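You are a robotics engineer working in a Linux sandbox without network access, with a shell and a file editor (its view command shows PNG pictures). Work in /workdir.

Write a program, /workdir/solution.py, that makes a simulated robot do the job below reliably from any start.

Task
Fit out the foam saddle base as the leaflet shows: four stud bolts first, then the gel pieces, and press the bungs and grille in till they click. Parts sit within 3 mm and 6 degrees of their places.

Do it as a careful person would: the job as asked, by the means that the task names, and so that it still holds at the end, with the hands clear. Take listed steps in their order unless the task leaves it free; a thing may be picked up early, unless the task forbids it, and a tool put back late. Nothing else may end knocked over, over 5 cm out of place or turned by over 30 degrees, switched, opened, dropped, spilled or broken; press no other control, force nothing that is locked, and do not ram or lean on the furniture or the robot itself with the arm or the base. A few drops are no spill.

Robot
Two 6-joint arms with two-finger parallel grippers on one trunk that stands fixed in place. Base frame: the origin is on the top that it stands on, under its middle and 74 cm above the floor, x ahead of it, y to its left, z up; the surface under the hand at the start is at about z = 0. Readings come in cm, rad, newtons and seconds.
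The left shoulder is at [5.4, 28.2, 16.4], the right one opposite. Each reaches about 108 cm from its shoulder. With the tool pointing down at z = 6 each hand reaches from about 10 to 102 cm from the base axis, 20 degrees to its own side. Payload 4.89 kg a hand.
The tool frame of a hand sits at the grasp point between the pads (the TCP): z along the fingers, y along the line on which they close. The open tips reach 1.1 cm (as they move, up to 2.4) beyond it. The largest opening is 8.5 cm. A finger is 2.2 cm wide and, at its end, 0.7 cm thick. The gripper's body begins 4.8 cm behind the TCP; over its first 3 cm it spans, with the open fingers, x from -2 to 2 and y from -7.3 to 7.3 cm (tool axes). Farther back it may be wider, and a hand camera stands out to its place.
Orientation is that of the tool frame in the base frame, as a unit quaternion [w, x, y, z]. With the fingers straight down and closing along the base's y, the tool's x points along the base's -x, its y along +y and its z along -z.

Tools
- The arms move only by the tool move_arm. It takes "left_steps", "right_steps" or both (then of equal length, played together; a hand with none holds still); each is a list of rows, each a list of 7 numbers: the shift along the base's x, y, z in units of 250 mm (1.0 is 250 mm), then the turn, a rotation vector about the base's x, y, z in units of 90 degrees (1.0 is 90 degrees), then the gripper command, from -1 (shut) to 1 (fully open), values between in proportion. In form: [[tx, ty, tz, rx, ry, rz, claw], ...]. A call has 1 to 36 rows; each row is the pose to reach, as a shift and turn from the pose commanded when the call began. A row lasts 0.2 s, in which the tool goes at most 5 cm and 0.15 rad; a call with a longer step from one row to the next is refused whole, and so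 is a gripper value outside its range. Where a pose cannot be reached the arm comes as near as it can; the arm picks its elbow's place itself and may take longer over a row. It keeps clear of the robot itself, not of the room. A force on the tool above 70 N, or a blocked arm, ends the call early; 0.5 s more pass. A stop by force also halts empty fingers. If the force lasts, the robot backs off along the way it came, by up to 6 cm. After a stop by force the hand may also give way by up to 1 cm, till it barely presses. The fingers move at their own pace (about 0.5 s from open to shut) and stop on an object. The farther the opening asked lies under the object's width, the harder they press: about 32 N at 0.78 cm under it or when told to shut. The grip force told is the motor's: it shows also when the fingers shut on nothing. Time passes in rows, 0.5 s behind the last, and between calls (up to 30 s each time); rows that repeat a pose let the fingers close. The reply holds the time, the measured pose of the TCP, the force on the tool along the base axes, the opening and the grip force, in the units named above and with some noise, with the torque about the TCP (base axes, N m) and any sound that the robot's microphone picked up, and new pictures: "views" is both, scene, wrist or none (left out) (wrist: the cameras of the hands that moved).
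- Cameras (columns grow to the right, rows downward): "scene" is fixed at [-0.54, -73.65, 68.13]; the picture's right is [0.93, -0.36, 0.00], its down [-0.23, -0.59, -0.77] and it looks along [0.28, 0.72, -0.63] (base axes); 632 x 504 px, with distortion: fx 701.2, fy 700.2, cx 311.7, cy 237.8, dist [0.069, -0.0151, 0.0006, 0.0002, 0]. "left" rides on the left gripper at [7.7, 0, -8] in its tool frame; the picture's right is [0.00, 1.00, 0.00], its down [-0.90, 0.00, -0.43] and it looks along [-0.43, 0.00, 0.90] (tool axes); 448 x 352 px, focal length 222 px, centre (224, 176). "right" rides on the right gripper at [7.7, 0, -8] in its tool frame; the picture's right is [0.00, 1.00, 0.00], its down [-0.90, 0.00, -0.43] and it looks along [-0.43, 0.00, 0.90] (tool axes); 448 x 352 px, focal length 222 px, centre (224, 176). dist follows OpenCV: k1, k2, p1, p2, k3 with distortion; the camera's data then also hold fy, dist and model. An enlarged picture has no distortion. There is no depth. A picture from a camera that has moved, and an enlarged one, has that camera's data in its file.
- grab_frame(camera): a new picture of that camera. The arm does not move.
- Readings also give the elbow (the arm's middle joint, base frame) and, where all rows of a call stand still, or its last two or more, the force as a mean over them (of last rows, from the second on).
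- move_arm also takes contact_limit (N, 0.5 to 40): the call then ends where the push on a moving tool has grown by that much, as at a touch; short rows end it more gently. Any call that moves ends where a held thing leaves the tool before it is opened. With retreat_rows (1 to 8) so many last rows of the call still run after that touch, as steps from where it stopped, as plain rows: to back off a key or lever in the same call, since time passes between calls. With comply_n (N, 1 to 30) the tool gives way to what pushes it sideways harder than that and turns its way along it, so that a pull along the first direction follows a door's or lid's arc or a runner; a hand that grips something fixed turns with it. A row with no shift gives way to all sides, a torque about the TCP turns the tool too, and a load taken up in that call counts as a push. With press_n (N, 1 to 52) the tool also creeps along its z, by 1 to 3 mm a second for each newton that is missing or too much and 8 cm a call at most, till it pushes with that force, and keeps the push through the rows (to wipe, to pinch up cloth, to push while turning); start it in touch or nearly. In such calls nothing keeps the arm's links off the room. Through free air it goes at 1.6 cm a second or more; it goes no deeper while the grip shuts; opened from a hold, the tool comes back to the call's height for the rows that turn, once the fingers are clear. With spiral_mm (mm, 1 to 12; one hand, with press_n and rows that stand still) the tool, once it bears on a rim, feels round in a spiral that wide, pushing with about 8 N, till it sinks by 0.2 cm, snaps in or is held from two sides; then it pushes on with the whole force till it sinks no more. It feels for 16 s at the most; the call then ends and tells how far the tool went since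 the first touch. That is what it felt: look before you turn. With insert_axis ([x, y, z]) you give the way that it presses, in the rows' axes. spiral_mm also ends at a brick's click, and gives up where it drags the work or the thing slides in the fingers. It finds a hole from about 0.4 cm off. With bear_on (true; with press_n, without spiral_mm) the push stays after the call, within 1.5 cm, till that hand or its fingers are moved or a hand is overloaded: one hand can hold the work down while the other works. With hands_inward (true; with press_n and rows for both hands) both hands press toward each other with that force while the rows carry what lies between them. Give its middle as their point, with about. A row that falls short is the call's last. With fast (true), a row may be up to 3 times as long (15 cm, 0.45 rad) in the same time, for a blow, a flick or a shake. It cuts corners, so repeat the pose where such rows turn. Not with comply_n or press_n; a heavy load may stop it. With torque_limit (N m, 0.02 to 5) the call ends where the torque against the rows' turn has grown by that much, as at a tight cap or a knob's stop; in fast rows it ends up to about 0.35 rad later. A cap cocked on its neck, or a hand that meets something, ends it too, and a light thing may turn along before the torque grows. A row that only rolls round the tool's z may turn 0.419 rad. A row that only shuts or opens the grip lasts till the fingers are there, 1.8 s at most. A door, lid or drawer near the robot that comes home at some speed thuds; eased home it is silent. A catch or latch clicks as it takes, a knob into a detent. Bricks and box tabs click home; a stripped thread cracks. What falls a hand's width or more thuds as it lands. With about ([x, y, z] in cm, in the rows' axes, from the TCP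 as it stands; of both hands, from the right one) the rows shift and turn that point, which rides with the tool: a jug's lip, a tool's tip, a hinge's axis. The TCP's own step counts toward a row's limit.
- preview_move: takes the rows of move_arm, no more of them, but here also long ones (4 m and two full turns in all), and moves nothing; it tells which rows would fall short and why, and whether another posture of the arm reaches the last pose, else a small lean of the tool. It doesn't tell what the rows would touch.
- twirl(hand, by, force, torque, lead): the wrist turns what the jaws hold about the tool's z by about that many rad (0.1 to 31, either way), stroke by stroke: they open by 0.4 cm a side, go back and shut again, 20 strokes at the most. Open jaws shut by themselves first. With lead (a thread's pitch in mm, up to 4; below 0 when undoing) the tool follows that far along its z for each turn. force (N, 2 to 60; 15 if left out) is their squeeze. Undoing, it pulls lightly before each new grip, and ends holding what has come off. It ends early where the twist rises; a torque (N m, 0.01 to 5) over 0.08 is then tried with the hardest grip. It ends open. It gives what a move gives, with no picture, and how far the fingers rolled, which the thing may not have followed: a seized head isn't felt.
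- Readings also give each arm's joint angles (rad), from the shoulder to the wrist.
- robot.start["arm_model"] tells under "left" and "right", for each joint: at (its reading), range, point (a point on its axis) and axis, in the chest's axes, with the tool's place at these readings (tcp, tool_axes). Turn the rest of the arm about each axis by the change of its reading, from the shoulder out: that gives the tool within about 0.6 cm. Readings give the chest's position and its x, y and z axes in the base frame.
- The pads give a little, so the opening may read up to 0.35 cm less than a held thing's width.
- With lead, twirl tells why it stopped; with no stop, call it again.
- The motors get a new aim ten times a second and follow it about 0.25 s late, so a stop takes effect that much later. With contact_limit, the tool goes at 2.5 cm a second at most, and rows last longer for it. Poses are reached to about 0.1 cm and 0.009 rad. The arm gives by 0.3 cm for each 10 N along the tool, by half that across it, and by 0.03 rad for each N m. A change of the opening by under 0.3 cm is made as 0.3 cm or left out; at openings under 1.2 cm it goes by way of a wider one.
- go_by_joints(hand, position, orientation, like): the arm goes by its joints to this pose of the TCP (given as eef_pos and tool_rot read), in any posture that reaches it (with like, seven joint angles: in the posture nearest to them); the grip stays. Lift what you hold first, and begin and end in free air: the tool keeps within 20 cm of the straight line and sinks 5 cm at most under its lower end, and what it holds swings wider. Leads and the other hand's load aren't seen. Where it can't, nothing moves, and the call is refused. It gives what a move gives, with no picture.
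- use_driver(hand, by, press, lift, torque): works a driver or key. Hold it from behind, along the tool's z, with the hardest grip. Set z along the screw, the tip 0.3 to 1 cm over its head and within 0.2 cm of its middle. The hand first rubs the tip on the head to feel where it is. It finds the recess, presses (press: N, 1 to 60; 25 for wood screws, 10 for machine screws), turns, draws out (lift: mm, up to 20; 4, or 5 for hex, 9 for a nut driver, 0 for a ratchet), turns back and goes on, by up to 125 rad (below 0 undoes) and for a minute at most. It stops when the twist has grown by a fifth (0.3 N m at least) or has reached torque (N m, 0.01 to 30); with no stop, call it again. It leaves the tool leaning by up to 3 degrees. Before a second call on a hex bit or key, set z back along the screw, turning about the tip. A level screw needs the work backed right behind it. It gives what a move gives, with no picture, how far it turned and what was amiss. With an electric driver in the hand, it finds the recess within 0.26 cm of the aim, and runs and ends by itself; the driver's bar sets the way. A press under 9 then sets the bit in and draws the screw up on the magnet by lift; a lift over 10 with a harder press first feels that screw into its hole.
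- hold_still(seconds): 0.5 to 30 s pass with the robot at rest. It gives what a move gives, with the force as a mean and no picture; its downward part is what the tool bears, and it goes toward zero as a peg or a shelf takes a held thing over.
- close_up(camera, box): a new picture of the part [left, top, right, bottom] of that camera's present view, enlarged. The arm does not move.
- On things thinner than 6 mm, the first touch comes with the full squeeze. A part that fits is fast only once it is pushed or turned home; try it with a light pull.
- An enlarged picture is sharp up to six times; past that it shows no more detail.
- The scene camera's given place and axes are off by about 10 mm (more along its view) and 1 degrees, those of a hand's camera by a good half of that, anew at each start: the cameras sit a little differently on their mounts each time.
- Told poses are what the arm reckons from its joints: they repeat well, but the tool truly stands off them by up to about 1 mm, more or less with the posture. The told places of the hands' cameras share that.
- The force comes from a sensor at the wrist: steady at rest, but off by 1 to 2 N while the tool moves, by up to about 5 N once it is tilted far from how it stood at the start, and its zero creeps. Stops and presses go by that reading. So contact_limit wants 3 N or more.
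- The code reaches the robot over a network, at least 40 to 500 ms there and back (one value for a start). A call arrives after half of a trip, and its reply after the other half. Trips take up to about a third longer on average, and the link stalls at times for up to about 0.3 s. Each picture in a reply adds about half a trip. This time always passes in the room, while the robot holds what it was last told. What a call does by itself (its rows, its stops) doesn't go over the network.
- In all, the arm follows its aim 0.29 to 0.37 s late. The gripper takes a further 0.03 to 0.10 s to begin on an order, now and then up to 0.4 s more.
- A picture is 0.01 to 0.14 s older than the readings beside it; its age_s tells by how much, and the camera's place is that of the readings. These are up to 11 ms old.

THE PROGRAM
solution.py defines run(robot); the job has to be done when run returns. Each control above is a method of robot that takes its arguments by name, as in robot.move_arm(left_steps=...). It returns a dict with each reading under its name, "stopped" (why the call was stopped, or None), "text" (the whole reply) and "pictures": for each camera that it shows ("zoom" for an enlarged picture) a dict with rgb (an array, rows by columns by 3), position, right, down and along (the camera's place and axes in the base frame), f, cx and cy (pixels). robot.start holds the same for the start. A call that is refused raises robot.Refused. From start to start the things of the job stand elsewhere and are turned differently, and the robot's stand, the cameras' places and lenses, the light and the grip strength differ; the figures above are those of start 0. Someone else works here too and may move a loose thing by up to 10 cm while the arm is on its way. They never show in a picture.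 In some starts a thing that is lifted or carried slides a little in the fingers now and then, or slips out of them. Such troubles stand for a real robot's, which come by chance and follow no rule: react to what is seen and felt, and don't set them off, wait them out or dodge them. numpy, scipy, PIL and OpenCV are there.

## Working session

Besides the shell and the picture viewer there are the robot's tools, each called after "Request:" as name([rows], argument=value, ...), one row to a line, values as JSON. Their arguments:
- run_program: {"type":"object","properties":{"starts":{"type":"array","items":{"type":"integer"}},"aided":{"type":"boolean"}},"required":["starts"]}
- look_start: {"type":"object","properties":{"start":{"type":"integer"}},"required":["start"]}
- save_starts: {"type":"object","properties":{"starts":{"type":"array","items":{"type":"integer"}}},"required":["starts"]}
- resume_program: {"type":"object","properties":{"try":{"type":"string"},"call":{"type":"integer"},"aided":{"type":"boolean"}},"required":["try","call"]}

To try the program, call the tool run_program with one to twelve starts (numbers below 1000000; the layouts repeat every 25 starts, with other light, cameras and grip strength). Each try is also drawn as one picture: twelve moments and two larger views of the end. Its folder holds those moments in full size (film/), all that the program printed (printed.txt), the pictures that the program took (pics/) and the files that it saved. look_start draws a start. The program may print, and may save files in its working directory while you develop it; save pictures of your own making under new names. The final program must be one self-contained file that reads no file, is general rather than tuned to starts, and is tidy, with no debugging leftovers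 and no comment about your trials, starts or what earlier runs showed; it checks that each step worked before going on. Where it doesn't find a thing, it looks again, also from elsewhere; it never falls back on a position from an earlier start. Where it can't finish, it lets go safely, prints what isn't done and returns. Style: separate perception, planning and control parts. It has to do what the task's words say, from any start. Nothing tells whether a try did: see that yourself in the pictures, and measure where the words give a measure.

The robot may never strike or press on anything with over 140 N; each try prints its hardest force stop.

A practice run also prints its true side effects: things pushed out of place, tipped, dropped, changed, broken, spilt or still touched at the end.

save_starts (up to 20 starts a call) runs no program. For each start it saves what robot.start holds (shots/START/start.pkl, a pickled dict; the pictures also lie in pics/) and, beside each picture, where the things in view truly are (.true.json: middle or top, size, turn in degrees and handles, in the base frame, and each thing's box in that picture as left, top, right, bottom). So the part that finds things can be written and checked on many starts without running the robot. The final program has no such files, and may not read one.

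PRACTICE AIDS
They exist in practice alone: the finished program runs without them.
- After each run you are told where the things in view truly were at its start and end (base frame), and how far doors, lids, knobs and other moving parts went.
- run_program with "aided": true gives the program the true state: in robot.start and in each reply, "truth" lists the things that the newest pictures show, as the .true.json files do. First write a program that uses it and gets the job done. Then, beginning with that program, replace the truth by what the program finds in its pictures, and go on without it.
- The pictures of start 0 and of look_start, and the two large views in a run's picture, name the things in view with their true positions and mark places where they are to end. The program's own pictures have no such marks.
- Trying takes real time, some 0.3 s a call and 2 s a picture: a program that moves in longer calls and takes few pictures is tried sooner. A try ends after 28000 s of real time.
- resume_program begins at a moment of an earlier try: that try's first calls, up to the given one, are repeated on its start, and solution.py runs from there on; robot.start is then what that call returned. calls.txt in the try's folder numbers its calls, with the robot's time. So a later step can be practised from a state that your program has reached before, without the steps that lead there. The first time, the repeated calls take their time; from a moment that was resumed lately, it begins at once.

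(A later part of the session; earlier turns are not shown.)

```bash
cd /workdir && cat dev/src/00* dev/src/10* dev/src/15* dev/src/20*
```

```text
"""Fit out the foam saddle base: stud bolts, gel pads and strips, then bungs and grille.

Lengths are in cm, angles in rad, forces in N.  Poses are 4 x 4 matrices in the base frame.
The file has five parts: geometry, models, perception, planning and control.
"""
from contextlib import contextmanager, suppress
from dataclasses import dataclass, replace
from functools import lru_cache
from itertools import chain, islice, product

import cv2
import numpy as np
from numpy.linalg import inv, norm
from scipy.spatial.transform import Rotation

# ======================================================================================
# Geometry
# ======================================================================================

X, Y, Z = np.eye(3)
DOWN = np.diag([-1.0, 1.0, -1.0])  # the tool pointing down, camera toward the robot


def turn(vector):
    return cv2.Rodrigues(np.asarray(vector, float))[0]


def turn_vector(rotation):
    return Rotation.from_matrix(rotation).as_rotvec()


def turn_between(a, b):
    """The shortest rotation that takes the unit vector a to b."""
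    axis = np.cross(a, b)
    return turn(axis / max(norm(axis), 1e-9) * np.arctan2(norm(axis), a @ b))


def frame(rotation=np.eye(3), position=(0.0, 0.0, 0.0)):
    pose = np.eye(4)
    pose[:3, :3], pose[:3, 3] = rotation, position
    return pose


def flat(x, y, z, yaw=0.0):
    return frame(turn(Z * yaw), (x, y, z))


def shifted(pose, shift):
    return frame(pose[:3, :3], pose[:3, 3] + shift)


def nudged(pose, step):
    """The pose after a shift step[:3] and a turn step[3:], both in its own axes."""
    return pose @ frame(turn(step[3:]), step[:3])


def step_between(a, b):
    """The step for which nudged(a, step) is b."""
    change = inv(a) @ b
    return np.r_[change[:3, 3], turn_vector(change[:3, :3])]


def place(pose, points):
    return np.asarray(points, float) @ pose[:3, :3].T + pose[:3, 3]


def unit(vectors):
    return vectors / np.maximum(norm(vectors, axis=-1, keepdims=True), 1e-9)


def wrap(angle):
    return (angle + np.pi) % (2 * np.pi) - np.pi


def bearing(vector):
    return np.arctan2(vector[1], vector[0])


def angle_between(a, b):
    return np.arccos(np.clip(a @ b, -1, 1))


def egg(half_length, half_width, taper=0.0, corners=32):
    t = np.arange(corners) * 2 * np.pi / corners
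    return np.c_[half_length * np.cos(t), half_width * np.sin(t) * (1 - taper * np.cos(t))]


def disc(radius):
    return egg(radius, radius)


def stadium(length, width):
    t = np.linspace(-np.pi / 2, np.pi / 2, 9)
    end = np.c_[length - width + width * np.cos(t), width * np.sin(t)] / 2
    return np.r_[end, -end]


def rectangle(x0, x1, y0, y1):
    return np.array([[x0, y0], [x1, y0], [x1, y1], [x0, y1]], float)


def at_height(outline, z):
    return np.c_[outline, np.full(len(outline), z)]


def box_points(xs, ys, zs, pitch):
    """Points about `pitch` apart on the faces of a box."""
    spans = np.array([xs, ys, zs], float)
    axes = [np.linspace(a, b, int(np.ceil(abs(b - a) / pitch)) + 1) for a, b in spans]
    grid = np.stack(np.meshgrid(*axes), -1).reshape(-1, 3)
    return grid[(np.isclose(grid, spans[:, 0]) | np.isclose(grid, spans[:, 1])).any(1)]


def along_loop(loop, spacing):
    """Evenly spaced points on a closed polygon, and its direction at each."""
    sides = np.roll(loop, -1, 0) - loop
    lengths = norm(sides, axis=1)
    ends = np.cumsum(lengths)
    count = int(ends[-1] / spacing) + 1
    at = (np.arange(count) + 0.5) / count * ends[-1]
    side = np.searchsorted(ends, at)
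    direction = unit(sides[side])
    return loop[side] + direction * (at - ends[side] + lengths[side])[:, None], direction


# ======================================================================================
# Models: the kit, the work board and the hand
# ======================================================================================

@dataclass(eq=False)
class Kind:
    """A sort of part.  Its frame is in the middle of its underside, x along it, z up."""
    name: str
    colour: str
    length: float
    width: float
    height: float
    solids: list          # convex pieces, as corner points
    seatings: int         # ways round that it fits its seat; 0 if it is round
    grip: tuple           # the point that is to lie between the fingers
    guided: float = 0.75  # its recess guides it from this far above its place
    clicks: bool = False
    marks: tuple = ()     # outlines that show on its top alone

    @property
    def size(self):
        return max(self.length, self.height)

    @property
    def corners(self):
        return np.vstack(self.solids)

    @property
    def core(self):
        """Points well inside it."""
        return np.vstack([0.6 * solid[::3] + 0.4 * solid.mean(0) for solid in self.solids])

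    def middle(self, pose):
        return place(pose, Z * self.height / 2)


def prism(outline, profile):
    """Corners of a solid whose outline(inset) is stacked at the (height, inset) pairs."""
    return np.vstack([at_height(outline(inset), z) for z, inset in profile])


def pad_outline(inset):
    return egg(3.8 - inset, 2.5 - inset, 0.18, 20)


def strip_outline(inset):
    return stadium(5.3 - 2 * inset, 1.9 - 2 * inset)


def grille_outline(inset):
    return stadium(6.5 - 2 * inset, 2.1 - 2 * inset)


def bung_outline(inset):
    return disc(1.19 - inset)


GEL_PROFILE = [(0, 0.14), (0.15, 0), (1.2, 0), (1.49, 0.12), (1.6, 0.4)]
BUNG_PROFILE = [(0, 0.14), (0.15, 0), (1.48, 0), (1.565, 0.035), (1.6, 0.12)]
GRILLE_PROFILE = [(0, 0.15), (0.15, 0), (1.56, 0), (1.6, 0.04)]
GRILLE_SLOTS = [at_height(rectangle(x - 0.14, x + 0.14, -0.59, 0.59), 1.6)
                for x in np.linspace(-2.11, 2.11, 8)]
SHANK_WIDTH, BOLT_REST_TILT = 0.596, 81   # the latter in degrees, when it lies
BOLT_HEAD = prism(disc, [(4.0, 0.86), (4.03, 0.893), (4.61, 0.893), (4.7, 0.8)])
BOLT_SHANK = prism(disc, [(0, 0.19), (0.1, SHANK_WIDTH / 2), (4.1, SHANK_WIDTH / 2)])

BOLT = Kind("stud bolt", "metal", 1.8, 1.8, 4.7, [BOLT_HEAD, BOLT_SHANK],
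            seatings=0, grip=(0, 0, 4.35), guided=3.4)
PAD = Kind("large gel pad", "blue", 7.6, 5.0, 1.6, [prism(pad_outline, GEL_PROFILE)],
           seatings=1, grip=(-0.6, 0, 1.05))
STRIP = Kind("slim gel strip", "blue", 5.3, 1.9, 1.6, [prism(strip_outline, GEL_PROFILE)],
             seatings=2, grip=(0, 0, 1.05))
BUNG = Kind("bung", "orange", 2.38, 2.38, 1.6, [prism(bung_outline, BUNG_PROFILE)],
            seatings=0, grip=(0, 0, 1.2), clicks=True)
GRILLE = Kind("grille", "black", 6.5, 2.1, 1.6, [prism(grille_outline, GRILLE_PROFILE)],
              seatings=2, grip=(0, 0, 1.2), clicks=True, marks=GRILLE_SLOTS)
KINDS = [BOLT, PAD, STRIP, BUNG, GRILLE]

# The saddle frame lies in the flat top of the base, with x toward its nose.
SADDLE_TOP, BOARD_TOP = 7.5, 1.2                   # over the table
POCKET_DEPTH, BORE_DEPTH, PLAY = 1.0, 1.9, 0.07
BORE_RADIUS = 0.96
FOAM_TINT = np.array([1.176, 1.054, 0.77])


@dataclass(eq=False)
class Seat:
    """Where a part belongs, and the rim of its recess, in the saddle frame."""
    name: str
    kind: Kind
    pose: np.ndarray
    rim: np.ndarray

    def covers(self, other):
        return other is not self and other.kind is BOLT and norm((self.pose - other.pose)[:2, 3]) < 2


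def bore(where, x, y):
    return Seat(f"{where} {BOLT.name}", BOLT, flat(x, y, -BORE_DEPTH - BOLT_HEAD[:, 2].min()),
                at_height(disc(BORE_RADIUS) + (x, y), -POCKET_DEPTH))


def pocket(where, kind, outline, x, y, degrees=0):
    pose = flat(x, y, -POCKET_DEPTH, np.radians(degrees))
    return Seat(f"{where} {kind.name}", kind, pose,
                place(pose, at_height(outline(-PLAY), POCKET_DEPTH)))


SEATS = [  # in the order of the work
    bore("right", -7.2, -5.2), bore("left", -7.2, 5.2),
    bore("front nose", 11.2, 0), bore("rear nose", 7.0, 0),
    pocket("left", PAD, pad_outline, -6.2, 5.2), pocket("right", PAD, pad_outline, -6.2, -5.2),
    pocket("left", STRIP, strip_outline, 1.39, 3.7, -26),
    pocket("right", STRIP, strip_outline, 1.39, -3.7, 26),
    pocket("front", BUNG, bung_outline, 11.2, 0), pocket("rear", BUNG, bung_outline, 7.0, 0),
    pocket("vent", GRILLE, grille_outline, -3.9, 0)]

SADDLE_SIDE = np.array([(-12.3, 3.0), (-11.8, 6.0), (-10.5, 8.3), (-8.5, 9.9), (-6.0, 10.45),
                        (-3.5, 9.9), (-1.0, 8.7), (2.0, 6.8), (5.0, 5.2), (8.0, 4.3),
                        (11.0, 3.8), (13.0, 3.1), (14.2, 2.0), (14.75, 0.7)])
SADDLE_OUTLINE = np.r_[SADDLE_SIDE, SADDLE_SIDE[::-1] * (1, -1)]
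BOARD_OUTLINE = rectangle(-15.5, 16.5, -31, 31)
RACK_OUTLINE, RACK_TOP = rectangle(-13.5, -3.5, 16.5, 26.5), 3.5
PEGS = [(x, side * y) for x, y in [(-11.6, 8.8), (-0.6, 9.6), (11.4, 4.6)] for side in (1, -1)]
PEG_RADIUS, PEG_TOP = 0.75, 4.6
LEAFLET_FOOT, LEAFLET_SLOPE, LEAFLET_TOP = 18.0, 1.75, 27.0
WALL_OUTLINE, WALL_TOP = rectangle(35, 50, -75, 75), 200.0
TABLE_MIDDLE = np.array([30.0, 2.0, SADDLE_TOP])
OPEN_SPACE = 42.0   # up to this far ahead the hand is clear of the wall however it is turned

UPPER_ARM, FOREARM, WRIST_OFFSET, WRIST_LENGTH, HAND_LENGTH = 42.5, 39.2, 13.4, 10.0, 24.2
LINK_RADIUS, PLINTH_RADIUS, PLINTH_TOP = 6.5, 8.5, 24.0
TRUNK = [at_height(rectangle(-13, 8, -4.5, 4.5), 10), at_height(rectangle(-13, 0, -2.5, 2.5), 60)]
FULL_OPENING, FINGER_HALF_WIDTH = 8.5, 1.1
RELEASE = 0.8   # how much wider than a part the fingers open to let it go
CAMERA_TILT = np.radians(25.48)
CAMERA_MOUNT = frame(turn(-Y * CAMERA_TILT) @ turn(Z * np.pi / 2), (7.68, 0, -8.0))


def tip_reach(opening):
    """How far the finger tips stand beyond the TCP; they swing on parallel links."""
    return np.sqrt(5.75 ** 2 - (opening / 2 - 0.55) ** 2) - 3.3


def finger_boxes(opening):
    """The fingers as boxes (x span, y span, z span) in the tool frame, tips first."""
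    tip, half = tip_reach(opening), opening / 2
    shapes = [(FINGER_HALF_WIDTH, half, half + 0.75, tip - 1.7, tip),
              (FINGER_HALF_WIDTH, half, half + 1.6, tip - 3.8, tip - 1.7),
              (2.0, half, min(half + 4.5, 7.3), -4.8, tip - 3.8),
              (2.0, 0, 7.3, -8.0, -4.8)]
    return [((-x, x), (side * y0, side * y1), (z0, z1))
            for x, y0, y1, z0, z1 in shapes for side in (1, -1)]


BODY_BOXES = [((-4.2, 4.2), (-4.8, 4.8), (-29, -7.8)), ((4.2, 10.5), (-2.6, 2.6), (-14, -6.8))]


@dataclass(eq=False)
class Part:
    """A loose part as it was last seen."""
    kind: Kind
    pose: np.ndarray
    quality: float = 1.0

    @property
    def middle(self):
        return self.kind.middle(self.pose)

    @property
    def solids(self):
        return [place(self.pose, solid) for solid in self.kind.solids]

    @property
    def upright(self):
        return self.pose[2, 2] > 0.8

    def overlaps(self, other):
        mine, theirs = (place(p.pose, np.linspace((0, 0, 0.5), p.kind.grip, 5)) for p in (self, other))
        reach = 0.7 if self.kind is BOLT else 0.8 * self.kind.width
        return norm(mine[:, None] - theirs, axis=2).min() < reach or norm(mine[-1] - theirs[-1]) < 1.5


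LEVELS = (SADDLE_TOP, SADDLE_TOP - POCKET_DEPTH, RACK_TOP, BOARD_TOP, 0.0)


class Terrain:
    """A height map of the table with the board, the saddle, the leaflet and given solids."""
    PITCH, CORNER, CELLS = 0.1, np.array([-50.0, -75.0]), (1500, 1000)

    def __init__(self, saddle, solids=()):
        self.saddle, self.to_saddle = saddle, inv(saddle)
        self.map = np.zeros(self.CELLS, np.float32)
        ahead = self.CORNER[0] + self.PITCH * np.arange(self.CELLS[1]) - LEAFLET_FOOT
        self.raise_to(rectangle(LEAFLET_FOOT, 50, -36, 36), 1.0)
        self.map *= np.clip(1 + ahead * LEAFLET_SLOPE, 0, LEAFLET_TOP).astype(np.float32)
        self.raise_to(WALL_OUTLINE, WALL_TOP)
        self.raise_to(BOARD_OUTLINE, BOARD_TOP)
        self.raise_to(RACK_OUTLINE, RACK_TOP)
        for peg in PEGS:
            self.raise_to(disc(PEG_RADIUS) + peg, PEG_TOP)
        self.raise_to(SADDLE_OUTLINE, SADDLE_TOP)
        for seat in SEATS:
            cv2.fillPoly(self.map, [self.cells(seat.rim)], SADDLE_TOP - POCKET_DEPTH)
        for solid in solids:
            outline = cv2.convexHull(place(self.to_saddle, solid)[:, :2].astype(np.float32))
            self.raise_to(outline[:, 0], solid[:, 2].max())
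        self.widened = {0: self.map}

    @classmethod
    def unseen(cls):
        """The table before it has been looked at: the leaflet might stand anywhere."""
        terrain = cls(np.eye(4))
        terrain.map[:] = LEAFLET_TOP
        return terrain

    def cells(self, local):
        cells = ((local[..., :2] - self.CORNER) / self.PITCH).round().astype(np.int32)
        return np.clip(cells, 0, np.array(self.CELLS[::-1], np.int32) - 1)

    def raise_to(self, outline, z):
        cells = self.cells(outline)
        (left, top), (right, bottom) = cells.min(0), cells.max(0) + 1
        patch = self.map[top:bottom, left:right]
        shape = cv2.fillPoly(np.zeros_like(patch), [cells - cells.min(0)], float(z))
        np.maximum(patch, shape, out=patch)

    def height(self, points, radius=0):
        """The greatest height within a radius of each point."""
        if radius not in self.widened:
            size = 2 * round(radius / self.PITCH) + 1
            brush = cv2.getStructuringElement(cv2.MORPH_ELLIPSE, (size, size))
            self.widened[radius] = cv2.dilate(self.map, brush)
        cells = self.cells(place(self.to_saddle, points))
        return self.widened[radius][cells[..., 1], cells[..., 0]]

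    def clearance(self, points, radius=0):
        return (points[..., 2] - self.height(points, radius)).min()

    def bears(self, part):
        """Whether a part could rest where it seems to be: neither sunk in nor afloat."""
        core = place(part.pose, part.kind.core)
        return ((core[:, 2] > self.height(core) - 0.1).mean() > 0.6
                and self.clearance(np.vstack(part.solids), 0.2) < 0.7)

    def hides(self, points, camera):
        """Which points cannot be seen from the camera's position."""
        steps = np.array([0.1, 0.7, 1.5, 2.5, 4, 6, 9, 13])[:, None, None]
        way = points + unit(camera - points) * steps
        return (way[..., 2] < self.height(way) - 0.25).any(0)

    def in_work_area(self, point):
        x, y, _ = place(self.to_saddle, point)
        return (-40 < x < LEAFLET_FOOT + (12 if abs(y) > 36 else 0.5) and abs(y) < 58
                and self.height(point) < SADDLE_TOP + 4)

    def levels_near(self, point):
        heights = self.height(point + at_height(np.r_[disc(1.5), disc(4)], 0))
        return [level for level in LEVELS if (abs(heights - level) < 0.05).any()]

    def under(self, picture, pixel, lift):
        """The point on a pixel's ray that lies `lift` over the terrain."""
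        for level in LEVELS:
            point = picture.on_level(pixel, level + lift)[0]
            if self.height(point) > level - 0.05:
                break
        return point


# ======================================================================================
# Perception
# ======================================================================================

def read_image(image, pixels):
    """Bilinear samples of an image at an (n, m, 2) array of pixel positions."""
    return cv2.remap(image, pixels.astype(np.float32), None, cv2.INTER_LINEAR,
                     borderMode=cv2.BORDER_REPLICATE)


class Camera:
    """What is known of a hand camera."""

    def __init__(self, mount):
        self.mount = mount        # its told pose on the tool
        self.eye = np.eye(4)      # its true pose, seen from the told one
        self.gain = np.ones(3)    # takes out its colour cast


class Picture:
    """A hand camera's picture with its geometry."""

    def __init__(self, data, camera, opening):
        axes = Rotation.from_matrix(np.c_[data["right"], data["down"], data["along"]])
        self.told = frame(axes.as_matrix(), data["position"])
        self.pose = self.told @ camera.eye
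        self.tool = self.told @ inv(camera.mount)
        self.focal = data["f"]
        self.centre = np.array([data["cx"], data["cy"]]) - 0.5
        balanced = np.minimum(data["rgb"] * camera.gain, 255 * camera.gain.min())
        self.rgb = cv2.GaussianBlur(np.float32(balanced), (0, 0), 0.8)
        self.size = np.array(self.rgb.shape[1::-1])
        boxes = [place(self.tool, list(product(*box))) for box in finger_boxes(opening)]
        self.fingers = self.cover(boxes, 2 + int(self.focal / 200))

    def project(self, points, camera=None):
        camera = self.pose if camera is None else camera
        local = (points - camera[:3, 3]) @ camera[:3, :3]
        return local[..., :2] / np.maximum(local[..., 2:], 0.1) * self.focal + self.centre

    def on_level(self, pixels, z):
        """Where the rays through these pixels meet the level z."""
        rays = at_height((np.atleast_2d(pixels) - self.centre) / self.focal, 1.0)
        rays = rays @ self.pose[:3, :3].T
        return self.pose[:3, 3] + rays * (z - self.pose[2, 3]) / np.minimum(rays[:, 2:], -0.05)

    def scale(self, point):
        """Pixels per cm at a point."""
        return self.focal / max((point - self.pose[:3, 3]) @ self.pose[:3, 2], 0.1)

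    @property
    def table_scale(self):
        return self.focal * max(-self.pose[2, 2], 0.7) / max(self.pose[2, 3] - 2, 10)

    def cover(self, solids, margin=0):
        """Mask of what these convex solids cover."""
        mask = np.zeros(self.rgb.shape[:2], np.uint8)
        for solid in solids:
            pixels = np.clip(self.project(solid), -9000, 9000).round().astype(np.int32)
            cv2.fillConvexPoly(mask, cv2.convexHull(pixels), 1)
        return cv2.dilate(mask, np.ones((2 * margin + 1,) * 2, np.uint8)).astype(bool)

    def shows(self, pixels, hidden):
        """Which pixel positions are inside the picture and outside the mask `hidden`."""
        column, row = np.moveaxis(np.clip(pixels, 0, self.size - 1).round().astype(int), -1, 0)
        return ((pixels > 3) & (pixels < self.size - 4)).all(-1) & ~hidden[row, column]
```

```bash
cd /workdir && cat dev/src/22* dev/src/24* dev/src/26* dev/src/28*
```

```text
def ramp(values, none, full):
    return np.clip((values - none) / (full - none), 0, 1).astype(np.float32)


def likeness(picture, colour):
    """How much each pixel looks like this material, from 0 to 1."""
    red, green, blue = np.moveaxis(picture.rgb, 2, 0)
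    warm, reddish = (red - blue) / (red + blue + 10), (red - green) / (red + green + 10)
    grey = picture.rgb.mean(2)
    if colour == "blue":
        return ramp(-warm, 0.08, 0.42)
    if colour == "orange":
        return ramp(reddish, 0.12, 0.3)
    if colour == "foam":
        return ramp(warm, 0.07, 0.15) * ramp(warm, 0.5, 0.4) * ramp(grey, 40, 60)
    greenish = (2 * green - red - blue) / (2 * green + red + blue + 10)
    neutral = ramp(abs(warm), 0.2, 0.1)
    if colour == "metal":
        return neutral * ramp(greenish, 0.042, 0.022) * ramp(grey, 40, 60)
    shade = grey / np.percentile(grey, 60)
    return neutral * np.maximum(ramp(shade, 1.0, 0.7) * ramp(greenish, 0.035, 0.015),
                                ramp(shade, 0.45, 0.3))


def grain(picture):
    """The usual colour change from one pixel to the next where there is no edge."""
    return float(np.median(norm(np.diff(picture.rgb[::4], axis=1), axis=2))) + 0.15


def find_edges(image, pixels, normals, reach, floor):
    """Distance along each outward normal to the outline that the image shows near there.

    A one-channel image must fall across the outline; a colour image need only change.
    Of several clear edges the nearer and outer one wins.  Also tells where one was found.
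    """
    steps = np.arange(-np.ceil(reach) - 1, np.ceil(reach) + 1.1, 0.5)
    profile = read_image(image, pixels[:, None] + normals[:, None] * steps[:, None])
    change = profile[:, :-2] - profile[:, 2:]
    strength = norm(change, axis=2) if change.ndim == 3 else change
    before, here, after = strength[:, :-2], strength[:, 1:-1], strength[:, 2:]
    steps = steps[2:-2]
    peaks = (here >= before) & (here > after) & (here > floor)
    clear = np.maximum(0.25 * here.max(1, keepdims=True), floor)
    merit = peaks * here / (abs(here) + clear) * np.exp(-0.5 * (steps / reach - 0.25) ** 2)
    best = np.arange(len(pixels)), merit.argmax(1)
    bend = np.minimum(before[best] - 2 * here[best] + after[best], -1e-6)
    return steps[best[1]] + np.clip((before[best] - after[best]) / bend, -1, 1) / 4, peaks[best]


def change_across(image, pixels, ways):
    before, after = read_image(image, np.array([pixels - 1.5 * ways, pixels + 1.5 * ways]))
    return norm((after - before).reshape(len(pixels), -1), axis=1)


@dataclass
class Edges:
    """Model points paired with the picture's edges that they should lie on."""
    picture: Picture
    points: np.ndarray
    pixels: np.ndarray
    normals: np.ndarray
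    sought: int

    @classmethod
    def search(cls, picture, image, floor, reach, points, pixels, normals):
        if not len(points):
            return cls(picture, points, pixels, normals, 0)
        offsets, found = find_edges(image, pixels, normals, reach, floor)
        pixels = pixels + normals * offsets[:, None]
        across, along = (change_across(image, pixels, way)
                         for way in (normals, normals[:, ::-1] * (1, -1)))
        found &= along < 0.5 * across
        return cls(picture, points[found], pixels[found], normals[found], len(points))

    def misses(self, pose, camera=None):
        seen = self.picture.project(place(pose, self.points), camera)
        return ((seen - self.pixels) * self.normals).sum(1)


def robust_step(misses, size, spread, prior):
    """The step that makes misses(step) small, ignoring outliers, and prior(step) small."""
    probes = np.eye(size) * 1e-4
    step = np.zeros(size)
    (miss, slope), (pull, pull_slope) = [
        (f(step), np.transpose([f(probe) - f(step) for probe in probes]) / 1e-4)
        for f in (misses, prior)]
    for width in (3 * spread, 2 * spread, spread, spread):
        weighted = slope.T / (1 + ((miss + slope @ step) / width) ** 2)
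        step = -np.linalg.solve(weighted @ slope + pull_slope.T @ pull_slope,
                                weighted @ miss + pull_slope.T @ pull)
    return step


def fit_pose(pose, edges, spread, expected, slack):
    """The pose that fits the edges best and is within about `slack` of the expected one."""
    step = robust_step(lambda s: np.concatenate([e.misses(nudged(pose, s)) for e in edges]),
                       6, spread, lambda s: step_between(expected, nudged(pose, s)) / slack)
    return nudged(pose, step)


def agreement(pose, edges, tolerance):
    """The share of the sought points that lie on an edge, if each view may be a little off."""
    hits = 0
    for view in edges:
        misses = view.misses(pose)
        shift = robust_step(lambda s: misses + view.normals @ s, 2, tolerance, lambda s: s)
        hits += np.exp(-((misses + view.normals @ shift) / tolerance) ** 2).sum()
    return hits / max(sum(view.sought for view in edges), 30)


def loop_edges(picture, pose, loops, spacing, reach, hidden):
    """The edges near closed loops at a pose, outside the mask `hidden`."""
    samples = [along_loop(loop, spacing) for loop in loops]
    points, directions = (np.vstack(each) for each in zip(*samples))
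    pixels = picture.project(place(pose, points))
    ahead = unit(picture.project(place(pose, points + 0.01 * directions)) - pixels)
    normals, seen = ahead[:, ::-1] * (-1, 1), picture.shows(pixels, hidden)
    return Edges.search(picture, picture.rgb, 3 * grain(picture), reach,
                        points[seen], pixels[seen], normals[seen])


def hull_of(picture, pose, solid):
    """Those corners of a convex solid at a pose that make its outline, clockwise."""
    pixels = picture.project(place(pose, solid)).astype(np.float32)
    return solid[cv2.convexHull(pixels, returnPoints=False)[:, 0]]


def seat_loops(picture, saddle, fitted):
    """The outlines that the saddle shows: bare rims, and rims with a part standing out."""
    loops = []
    for seat in SEATS:
        if seat.kind is not BOLT:
            corners = place(seat.pose, seat.kind.corners)
            proud = corners[(corners[:, 2] > 0) & (seat in fitted)]
            loops.append(hull_of(picture, saddle, np.r_[seat.rim, proud])[::-1])
        elif any(pad.kind is PAD and pad.covers(seat) and pad not in fitted for pad in SEATS):
            loops.append(seat.rim)
    return loops


def fit_saddle(picture, saddle, loops, reaches, slack, covering=()):
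    """The saddle's pose refined on these outlines, and how well they agree."""
    expected, hidden = saddle, picture.fingers | picture.cover(covering, 3)
    for reach in reaches:
        edges = [loop_edges(picture, saddle, loops, 0.18, reach, hidden)]
        saddle = fit_pose(saddle, edges, reach / 4, expected, np.array(slack))
    return saddle, agreement(saddle, edges, 1.2)


def snap_saddle(picture, guess, fitted=()):
    """Fit the saddle from a guess that may be a cm or two off."""
    loops, slack = seat_loops(picture, guess, fitted), (2, 2, 0.5, 0.005, 0.005, 0.1)
    fits = [fit_saddle(picture, guess @ flat(x, y, 0), loops, (8, 6, 4, 3, 2), slack)
            for x, y in product((0, -0.9, 0.9), repeat=2)]
    return max(fits, key=lambda fit: fit[1])


def follow_saddle(picture, saddle, fitted, reaches, covering):
    """The saddle's pose after it has crept a little on its board, or None if it isn't there."""
    saddle, quality = fit_saddle(picture, levelled(saddle), seat_loops(picture, saddle, fitted),
                                 reaches, (0.3, 0.3, 0.01, 1e-5, 1e-5, 0.02), covering)
    bare = [seat.rim for seat in SEATS if seat.kind is not BOLT and seat not in fitted]
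    if bare:    # fitted parts have some play, so the bare rims have the last word
        saddle, _ = fit_saddle(picture, saddle, bare, (3, 2), (0.05, 0.05, 1e-3, 1e-5, 1e-5, 1e-3), covering)
    return saddle if quality > 0.45 else None


def blobs(mask, least):
    """The pixel positions of each patch of the mask with at least so many pixels."""
    count, labels, stats, _ = cv2.connectedComponentsWithStats(mask.astype(np.uint8))
    return [np.argwhere(labels == i)[:, ::-1] for i in range(1, count)
            if stats[i, cv2.CC_STAT_AREA] >= least]


def footprint(picture, pixels, z):
    """Middle, heading, length and width of a patch, laid out on the level z."""
    hull = picture.on_level(cv2.convexHull(pixels.astype(np.float32))[:, 0], z)[:, :2]
    m = cv2.moments(hull.astype(np.float32))
    yaw = 0.5 * np.arctan2(2 * m["mu11"], m["mu20"] - m["mu02"])
    length, width = np.ptp(hull @ turn(Z * yaw)[:2, :2], axis=0)
    return np.r_[np.array([m["m10"], m["m01"]]) / max(m["m00"], 1e-6), z], yaw, length, width


def find_saddle(picture, fitted):
    """The saddle's pose in a picture from high above, or None."""
    foam = (likeness(picture, "foam") > 0.5).astype(np.uint8)
    warmth = (picture.rgb[..., 0] - picture.rgb[..., 2]) * foam
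    for least in (0, 25, 40, 55):
        mask = cv2.morphologyEx((warmth > least).astype(np.uint8), cv2.MORPH_OPEN, np.ones((3, 3)))
        for pixels in blobs(mask, 1200):
            middle, yaw, length, width = footprint(picture, pixels, SADDLE_TOP)
            if 21 < length < 33 and 15 < width < 26:
                for way in (0, np.pi):
                    guess = flat(*middle, yaw + way) @ flat(0.7, 0, 0)
                    saddle, quality = snap_saddle(picture, guess, fitted)
                    if quality > 0.6:
                        return saddle
    return None


def levelled(saddle):
    return flat(*saddle[:2, 3], SADDLE_TOP, bearing(saddle[:3, 0]))


def calibrate(pictures, saddle):
    """The camera's offset on its mount and the saddle's pose, from views all round it."""
    views = []
    for picture in pictures:
        seen, quality = snap_saddle(picture, saddle)
        if quality > 0.55:
            views.append(loop_edges(picture, seen, seat_loops(picture, seen, ()), 0.18, 2, picture.fingers))
    if len(views) < 3:
        return None
    # Unknowns: the camera's offset, the saddle's, and the arm's small error in each view.
    slack = np.r_[2, 2, 2, 0.03, 0.03, 0.03, 5, 5, 0.01, 1e-5, 1e-5, 0.3,
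                  np.tile([0.08] * 3 + [0.0005] * 3, len(views))]
    saddle = levelled(saddle)

    def misses(x):
        eye, base, *errors = x.reshape(-1, 6)
        return np.concatenate([v.misses(nudged(saddle, base), nudged(v.picture.told, eye + error))
                               for v, error in zip(views, errors)])

    x = np.zeros(len(slack))
    for spread in (20, 2, 0.5):
        x = x + robust_step(lambda s: misses(x + s), len(x), spread, lambda s: (x + s) / slack)
    if np.median(abs(misses(x))) > 0.8:
        return None
    return nudged(np.eye(4), x[:6]), nudged(saddle, x[6:12])


def white_balance(pictures, saddle):
    """The colour gains that give the bare foam its usual tint."""
    bare = place(saddle, at_height(disc(1.0) + (2.5, 0), 0))
    colour = np.median([read_image(p.rgb, p.project(bare)[None]) for p in pictures], (0, 1, 2))
    return np.clip(FOAM_TINT * colour.mean() / colour, 0.8, 1.25)


def silhouette(picture, solids, pose, spacing=0.12):
    """Points on the outline of convex solids at a pose, their pixels and outward normals."""
    hulls = []
    for solid in solids:
        loop = hull_of(picture, pose, solid)
        corners = picture.project(place(pose, loop))
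        sides = unit(np.roll(corners, -1, 0) - corners)
        hulls.append((loop, corners, np.c_[sides[:, 1], -sides[:, 0]]))
    outlines = []
    for loop, _, _ in hulls:
        points, directions = along_loop(loop, spacing)
        pixels = picture.project(place(pose, points))
        ahead = unit(picture.project(place(pose, points + 0.01 * directions)) - pixels)
        outer = np.ones(len(points), bool)
        for other, corners, normals in hulls:
            if other is not loop:
                outer &= (pixels @ normals.T - (corners * normals).sum(1)).max(1) > 1
        outlines.append((points[outer], pixels[outer], np.c_[ahead[:, 1], -ahead[:, 0]][outer]))
    return [np.vstack(each) for each in zip(*outlines)]


class Tracker:
    """Fits the outline of one kind of part to a set of pictures."""

    def __init__(self, kind, pictures, terrain=None):
        self.kind, self.pictures, self.terrain = kind, pictures, terrain
        self.likeness = [likeness(p, kind.colour) for p in pictures]
        self.plain = [(p.rgb, 2.5 * grain(p)) for p in pictures]
        self.tinted = self.plain if kind.colour == "metal" else [(i, 0.06) for i in self.likeness]

    def visible(self, picture, points):
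        seen = picture.shows(picture.project(points), picture.fingers)
        return seen & ~self.terrain.hides(points, picture.pose[:3, 3]) if self.terrain else seen

    def edges(self, pose, reach, images):
        found = []
        for picture, (image, floor) in zip(self.pictures, images):
            points, pixels, normals = silhouette(picture, self.kind.solids, pose)
            seen = self.visible(picture, place(pose, points))
            span = np.clip(reach * picture.scale(pose[:3, 3]), 2, 60)
            found.append(Edges.search(picture, image, floor, span,
                                      points[seen], pixels[seen], normals[seen]))
        return found

    def filling(self, pose):
        """How much of the inside of the outline has the part's colour."""
        inside = place(pose, self.kind.core)
        samples = np.concatenate([
            read_image(image, picture.project(inside)[None])[0, self.visible(picture, inside)]
            for picture, image in zip(self.pictures, self.likeness)])
        return samples.mean() if len(samples) else 0.0

    def marking(self, pose):
        """Above 0 if the marks of the part's top show where they should, below if they don't."""
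        edges = [loop_edges(p, pose, self.kind.marks, 0.1, 2, p.fingers) for p in self.pictures
                 if self.kind.marks and unit(p.pose[:3, 3] - pose[:3, 3]) @ pose[:3, 2] > 0.3]
        return agreement(pose, edges, 1.0) - 0.3 if edges else 0.0

    def fit(self, pose, slack, coarse=(), fine=(0.12, 0.08, 0.05)):
        """The part found near a pose; the reaches say how far each round looks, in cm."""
        expected, slack = pose, np.array(slack)
        scale = np.median([p.scale(pose[:3, 3]) for p in self.pictures])
        for reaches, images in ((coarse, self.tinted), (fine, self.plain)):
            for reach in reaches:
                edges = self.edges(pose, reach, images)
                pose = fit_pose(pose, edges, max(reach * scale, 2) / 3, expected, slack)
        quality = agreement(pose, edges, 0.6 + 0.008 * scale) + 0.5 * self.marking(pose)
        return Part(self.kind, pose, float(quality * ramp(self.filling(pose), 0.15, 0.55)))


LYING_FLAT, LYING_ANYHOW = (1, 1, 0.02, 0.001, 0.001, 0.5), (1, 1, 0.3, 0.1, 0.1, 0.5)


def resting_on(kind, pose, level):
    return shifted(pose, Z * (level - place(pose, kind.corners)[:, 2].min()))


def about_middle(kind, rotation, middle):
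    return frame(rotation, middle - rotation[:, 2] * kind.height / 2)


def rest_turns(kind, yaw):
    """The ways in which a part may lie along a heading, the upright ones first."""
    if kind is BUNG:
        return [np.eye(3)] + [turn(Z * a) @ turn(Y * np.pi / 2) for a in np.arange(4) * np.pi / 4]
    if kind is PAD:
        return [turn(Z * (yaw + way)) @ turn(X * roll) for roll in (0, np.pi) for way in (0, np.pi)]
    return [turn(Z * yaw) @ turn(X * roll * np.pi / 2) for roll in (0, 1, -1, 2)]


def find_coloured(tracker, wanted):
    """Parts of a kind that stands out by its colour, at places where wanted(point) holds."""
    kind, parts = tracker.kind, []
    for picture, like in zip(tracker.pictures, tracker.likeness):
        scale = picture.table_scale
        brush = cv2.getStructuringElement(cv2.MORPH_ELLIPSE, (2 * int(0.2 * scale) + 1,) * 2)
        for level in (0.5, 0.95, 0.15):
            mask = ((like > level) & ~picture.fingers).astype(np.uint8)
            mask = cv2.morphologyEx(mask, cv2.MORPH_CLOSE, brush)
            for pixels in blobs(cv2.morphologyEx(mask, cv2.MORPH_OPEN, brush), scale ** 2):
                z = tracker.terrain.under(picture, pixels.mean(0), kind.height / 2)[2]
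                middle, yaw, length, width = footprint(picture, pixels, z)
                known = any(norm(middle - p.middle) < 1.8 and p.quality > 0.75 for p in parts)
                if (-1.3 < length - kind.length < 2.2 and -1.2 < width - kind.width < 1.8
                        and wanted(middle) and not known):
                    for rotation in rest_turns(kind, yaw):
                        pose = about_middle(kind, rotation, middle)
                        pose = resting_on(kind, pose, z - kind.height / 2)
                        parts += [tracker.fit(pose, slack, (0.6, 0.4, 0.3, 0.2), (0.2, 0.12, 0.08, 0.05))
                                  for slack in (LYING_FLAT, LYING_ANYHOW)]
    return parts


def edge_field(picture):
    """Edge direction as a doubled angle, at most 1 long however strong the edge is."""
    dx, dy = (cv2.Sobel(picture.rgb, cv2.CV_32F, *order) / 8 for order in ((1, 0), (0, 1)))
    blur = 0.07 * picture.table_scale
    doubled = cv2.GaussianBlur(np.dstack([(dx * dx - dy * dy).sum(2), 2 * (dx * dy).sum(2)]),
                               (0, 0), blur)
    energy = cv2.GaussianBlur((dx * dx + dy * dy).sum(2), (0, 0), blur) + (3 * grain(picture)) ** 2
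    return (doubled[..., 0] + 1j * doubled[..., 1]) / energy * ~picture.fingers


def glints(picture, metal, terrain):
    """Places where something small and colourless stands out from its surroundings."""
    scale = picture.table_scale
    around = cv2.medianBlur(picture.rgb.astype(np.uint8), min(2 * int(2.2 * scale) + 1, 201))
    mask = (norm(picture.rgb - around, axis=2) > 22) & (metal > 0.5) & ~picture.fingers
    return [terrain.under(picture, pixel, lift) for pixels in blobs(mask, 0.12 * scale ** 2)
            for pixel in pixels[len(pixels) // 8::max(int(scale ** 2), len(pixels) // 4)]
            for lift in (0.6, 2.3, 4.5)]


def standing_stances(levels):
    """Rotations and middle heights of a bolt that stands on its tip on one of these levels."""
    return [(np.eye(3), level + BOLT.height / 2) for level in {min(z, BOARD_TOP) for z in levels}]


def fallen_stances(levels):
    """The same for a bolt that stands on its head, lies, or leans over a step or in a bore."""
    stances = []
    for level in levels:
        leans = [(BOLT_REST_TILT, 0.65)]
        if any(0.5 < other - level < 1.5 for other in levels):
            leans += [(105, 1.4), (65, 1.3)]
        if level == SADDLE_TOP - POCKET_DEPTH:
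            leans += [(53, 0.7), (39, 1.1)]
        stances += [(turn(X * np.pi), level + BOLT.height / 2)]
        stances += [(turn(Z * yaw) @ turn(Y * np.radians(tilt)), level + height)
                    for tilt, height in leans for yaw in np.radians(range(0, 360, 9))]
    return stances


def slide_bolt(views, pose, shifts):
    """Of these shifts of a bolt, the one that best matches the views, with its score."""
    sums, weights = np.zeros((2, 2, len(shifts)))
    standing = pose[2, 2] > 0.9
    for picture, edges, metal in views:
        points, pixels, normals = silhouette(picture, BOLT.solids[:2 - standing], pose, 0.3)
        cores = place(pose, [BOLT.grip, Z * 2])
        slide = picture.project(cores[0] + shifts) - picture.project(cores[0])
        at = (np.r_[pixels, picture.project(cores)] + slide[:, None]).round().astype(int)
        inside = ((at >= 0) & (at < picture.size)).all(2)
        rows, columns = at[..., 1] * inside, at[..., 0] * inside
        match = (edges[rows, columns] * inside)[:, :-2] * (normals @ (1, -1j)) ** 2
        for i, piece in enumerate((points[:, 2] >= 4, points[:, 2] < 4)):
            sums[i] += match[:, piece].real.sum(1) * (0.3 + 0.7 * metal[rows, columns][:, i - 2])
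            weights[i] += inside[:, :-2][:, piece].sum(1)
    scores = (sums / (weights + 8))[:2 - standing].min(0)
    return scores.max(), shifted(pose, shifts[scores.argmax()])


def swivel_bolt(views, pose):
    """The best match, with its score, among small turns and shifts of a bolt."""
    shifts = np.array(list(product(np.linspace(-0.15, 0.15, 7), np.linspace(-0.15, 0.15, 7), (-0.1, 0, 0.1))))
    angles = [0] if pose[2, 2] > 0.9 else np.linspace(-0.08, 0.08, 5)
    turned = [about_middle(BOLT, pose[:3, :3] @ turn((a, b, 0)), BOLT.middle(pose))
              for a, b in product(angles, repeat=2)]
    return max((slide_bolt(views, each, shifts) for each in turned), key=lambda match: match[0])


def find_bolts(tracker, wanted, stances):
    """Bolts, found by sliding their outline over the edges around each glint."""
    terrain, cell, guesses = tracker.terrain, 3.0, []
    views = [(p, edge_field(p), metal) for p, metal in zip(tracker.pictures, tracker.likeness)]
    cells = {tuple(np.round(spot[:2] / cell)) for picture, _, metal in views
             for spot in glints(picture, metal, terrain) if wanted(spot)}
    shifts = at_height(list(product(np.arange(-cell / 2, cell / 2, 0.15), repeat=2)), 0)
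    for spot in (np.r_[np.array(index) * cell, 0] for index in sorted(cells)):
        corners = spot + shifts[::21] + Z * (terrain.height(spot) + 2)
        near = [view for view in views if tracker.visible(view[0], corners).any()]
        scored = [slide_bolt(near, about_middle(BOLT, rotation, spot + Z * height), shifts)
                  for rotation, height in stances(terrain.levels_near(spot))]
        scored = [(score, pose, near) for score, pose in scored
                  if score > 0.1 and terrain.bears(Part(BOLT, pose))]
        guesses += sorted(scored, key=lambda guess: -guess[0])[:3]
    parts = []
    for _, pose, near in sorted(guesses, key=lambda guess: -guess[0])[:25]:
        score, pose = swivel_bolt(near, pose)
        tilt = 0.003 if abs(pose[2, 2]) > 0.9 else 0.03
        fit = tracker.fit(pose, (0.5, 0.5, 0.1, tilt, tilt, 0.01))
        parts.append(replace(fit, quality=(fit.quality + score) / 2))
    return parts


def find_parts(kind, pictures, terrain, wanted, count, least):
    """Up to `count` parts of a kind at places where wanted(point) holds, the surest first."""
    def best_of(fits, quality):
        kept = []
        for part in sorted(fits, key=lambda p: -p.quality - 0.04 * p.upright):
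            if (part.quality > quality and wanted(part.middle) and terrain.bears(part)
                    and not any(map(part.overlaps, kept))):
                kept.append(part)
        return kept[:count]

    tracker = Tracker(kind, pictures, terrain)
    if kind is not BOLT:
        return best_of(find_coloured(tracker, wanted), least)
    fits = find_bolts(tracker, wanted, standing_stances)
    if len(best_of(fits, 0.45)) < count:
        fits += find_bolts(tracker, wanted, fallen_stances)
    return best_of(fits, least)


HELD_FAST, HELD_LOOSELY = (0.2, 0.1, 0.02, 0.02, 0.01, 0.03), (0.3, 0.05, 0.04, 0.01, 0.1, 0.02)


def fit_held(picture, kind, hold):
    """The part in the hand, which may have slid or swung from the given hold."""
    pivot = frame(position=place(hold, kind.grip))
    solids = [place(inv(pivot) @ hold, solid) for solid in kind.solids]
    tracker = Tracker(replace(kind, solids=solids, marks=()), [picture])

    def fit_from(step, slack, reaches):
        fit = tracker.fit(nudged(picture.tool @ pivot, np.array(step, float)), slack, reaches)
        view = tracker.edges(fit.pose, 0.05, tracker.plain)[0]
        rows = silhouette(picture, solids, fit.pose)[1][:, 1]
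        hits = view.pixels[abs(view.misses(fit.pose)) < 1.5, 1]
        open_ends = sum(not (abs(hits - end) < 3).any() for end in (rows.min(), rows.max()))
        return Part(kind, fit.pose @ inv(pivot) @ hold, fit.quality * 0.5 ** open_ends)

    best = fit_from([0] * 6, HELD_FAST, (0.15,))
    if best.quality > (0.45 if kind is BOLT else 0.65):
        return best

    def merit(fit):
        slide = step_between(picture.tool @ pivot, fit.pose @ inv(hold) @ pivot)
        return fit.quality - 0.2 * norm(slide)

    steps = product((0, 0.5, -0.5), [0], (0, 0.3, 0.6, -0.3), [0], (0, 0.15, -0.15, 0.35, -0.35), [0])
    return max([best] + [fit_from(step, HELD_LOOSELY, (0.3, 0.2)) for step in steps], key=merit)


def still_there(picture, part, terrain):
    fit = Tracker(part.kind, [picture], terrain).fit(part.pose, (0.2, 0.2, 0.05, 0.01, 0.01, 0.02), (0.2,))
    return fit.quality > 0.2


def top_cover(picture, kind, pose, lifts):
    """How much of a part's top shows in its colour, were it so much higher than the pose."""
    top = kind.corners[kind.corners[:, 2] == kind.height]
    points = np.vstack([top * (share, share, 1) for share in (0.3, 0.7, 0.9)])
    pixels = picture.project(place(pose, points + np.outer(lifts, Z)[:, None]))
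    return read_image(likeness(picture, kind.colour), pixels).mean(1)


def is_seated(picture, seat, saddle):
    """Whether the picture shows a part in the seat, and a bolt sunk right in."""
    lifts = np.arange(0, 3.5, 0.1)
    cover = top_cover(picture, seat.kind, saddle @ seat.pose, lifts)
    if seat.kind is BOLT:
        return cover.max() > 0.35 and lifts[cover.argmax()] < 0.45
    return cover[lifts < POCKET_DEPTH].max() > 0.75
```

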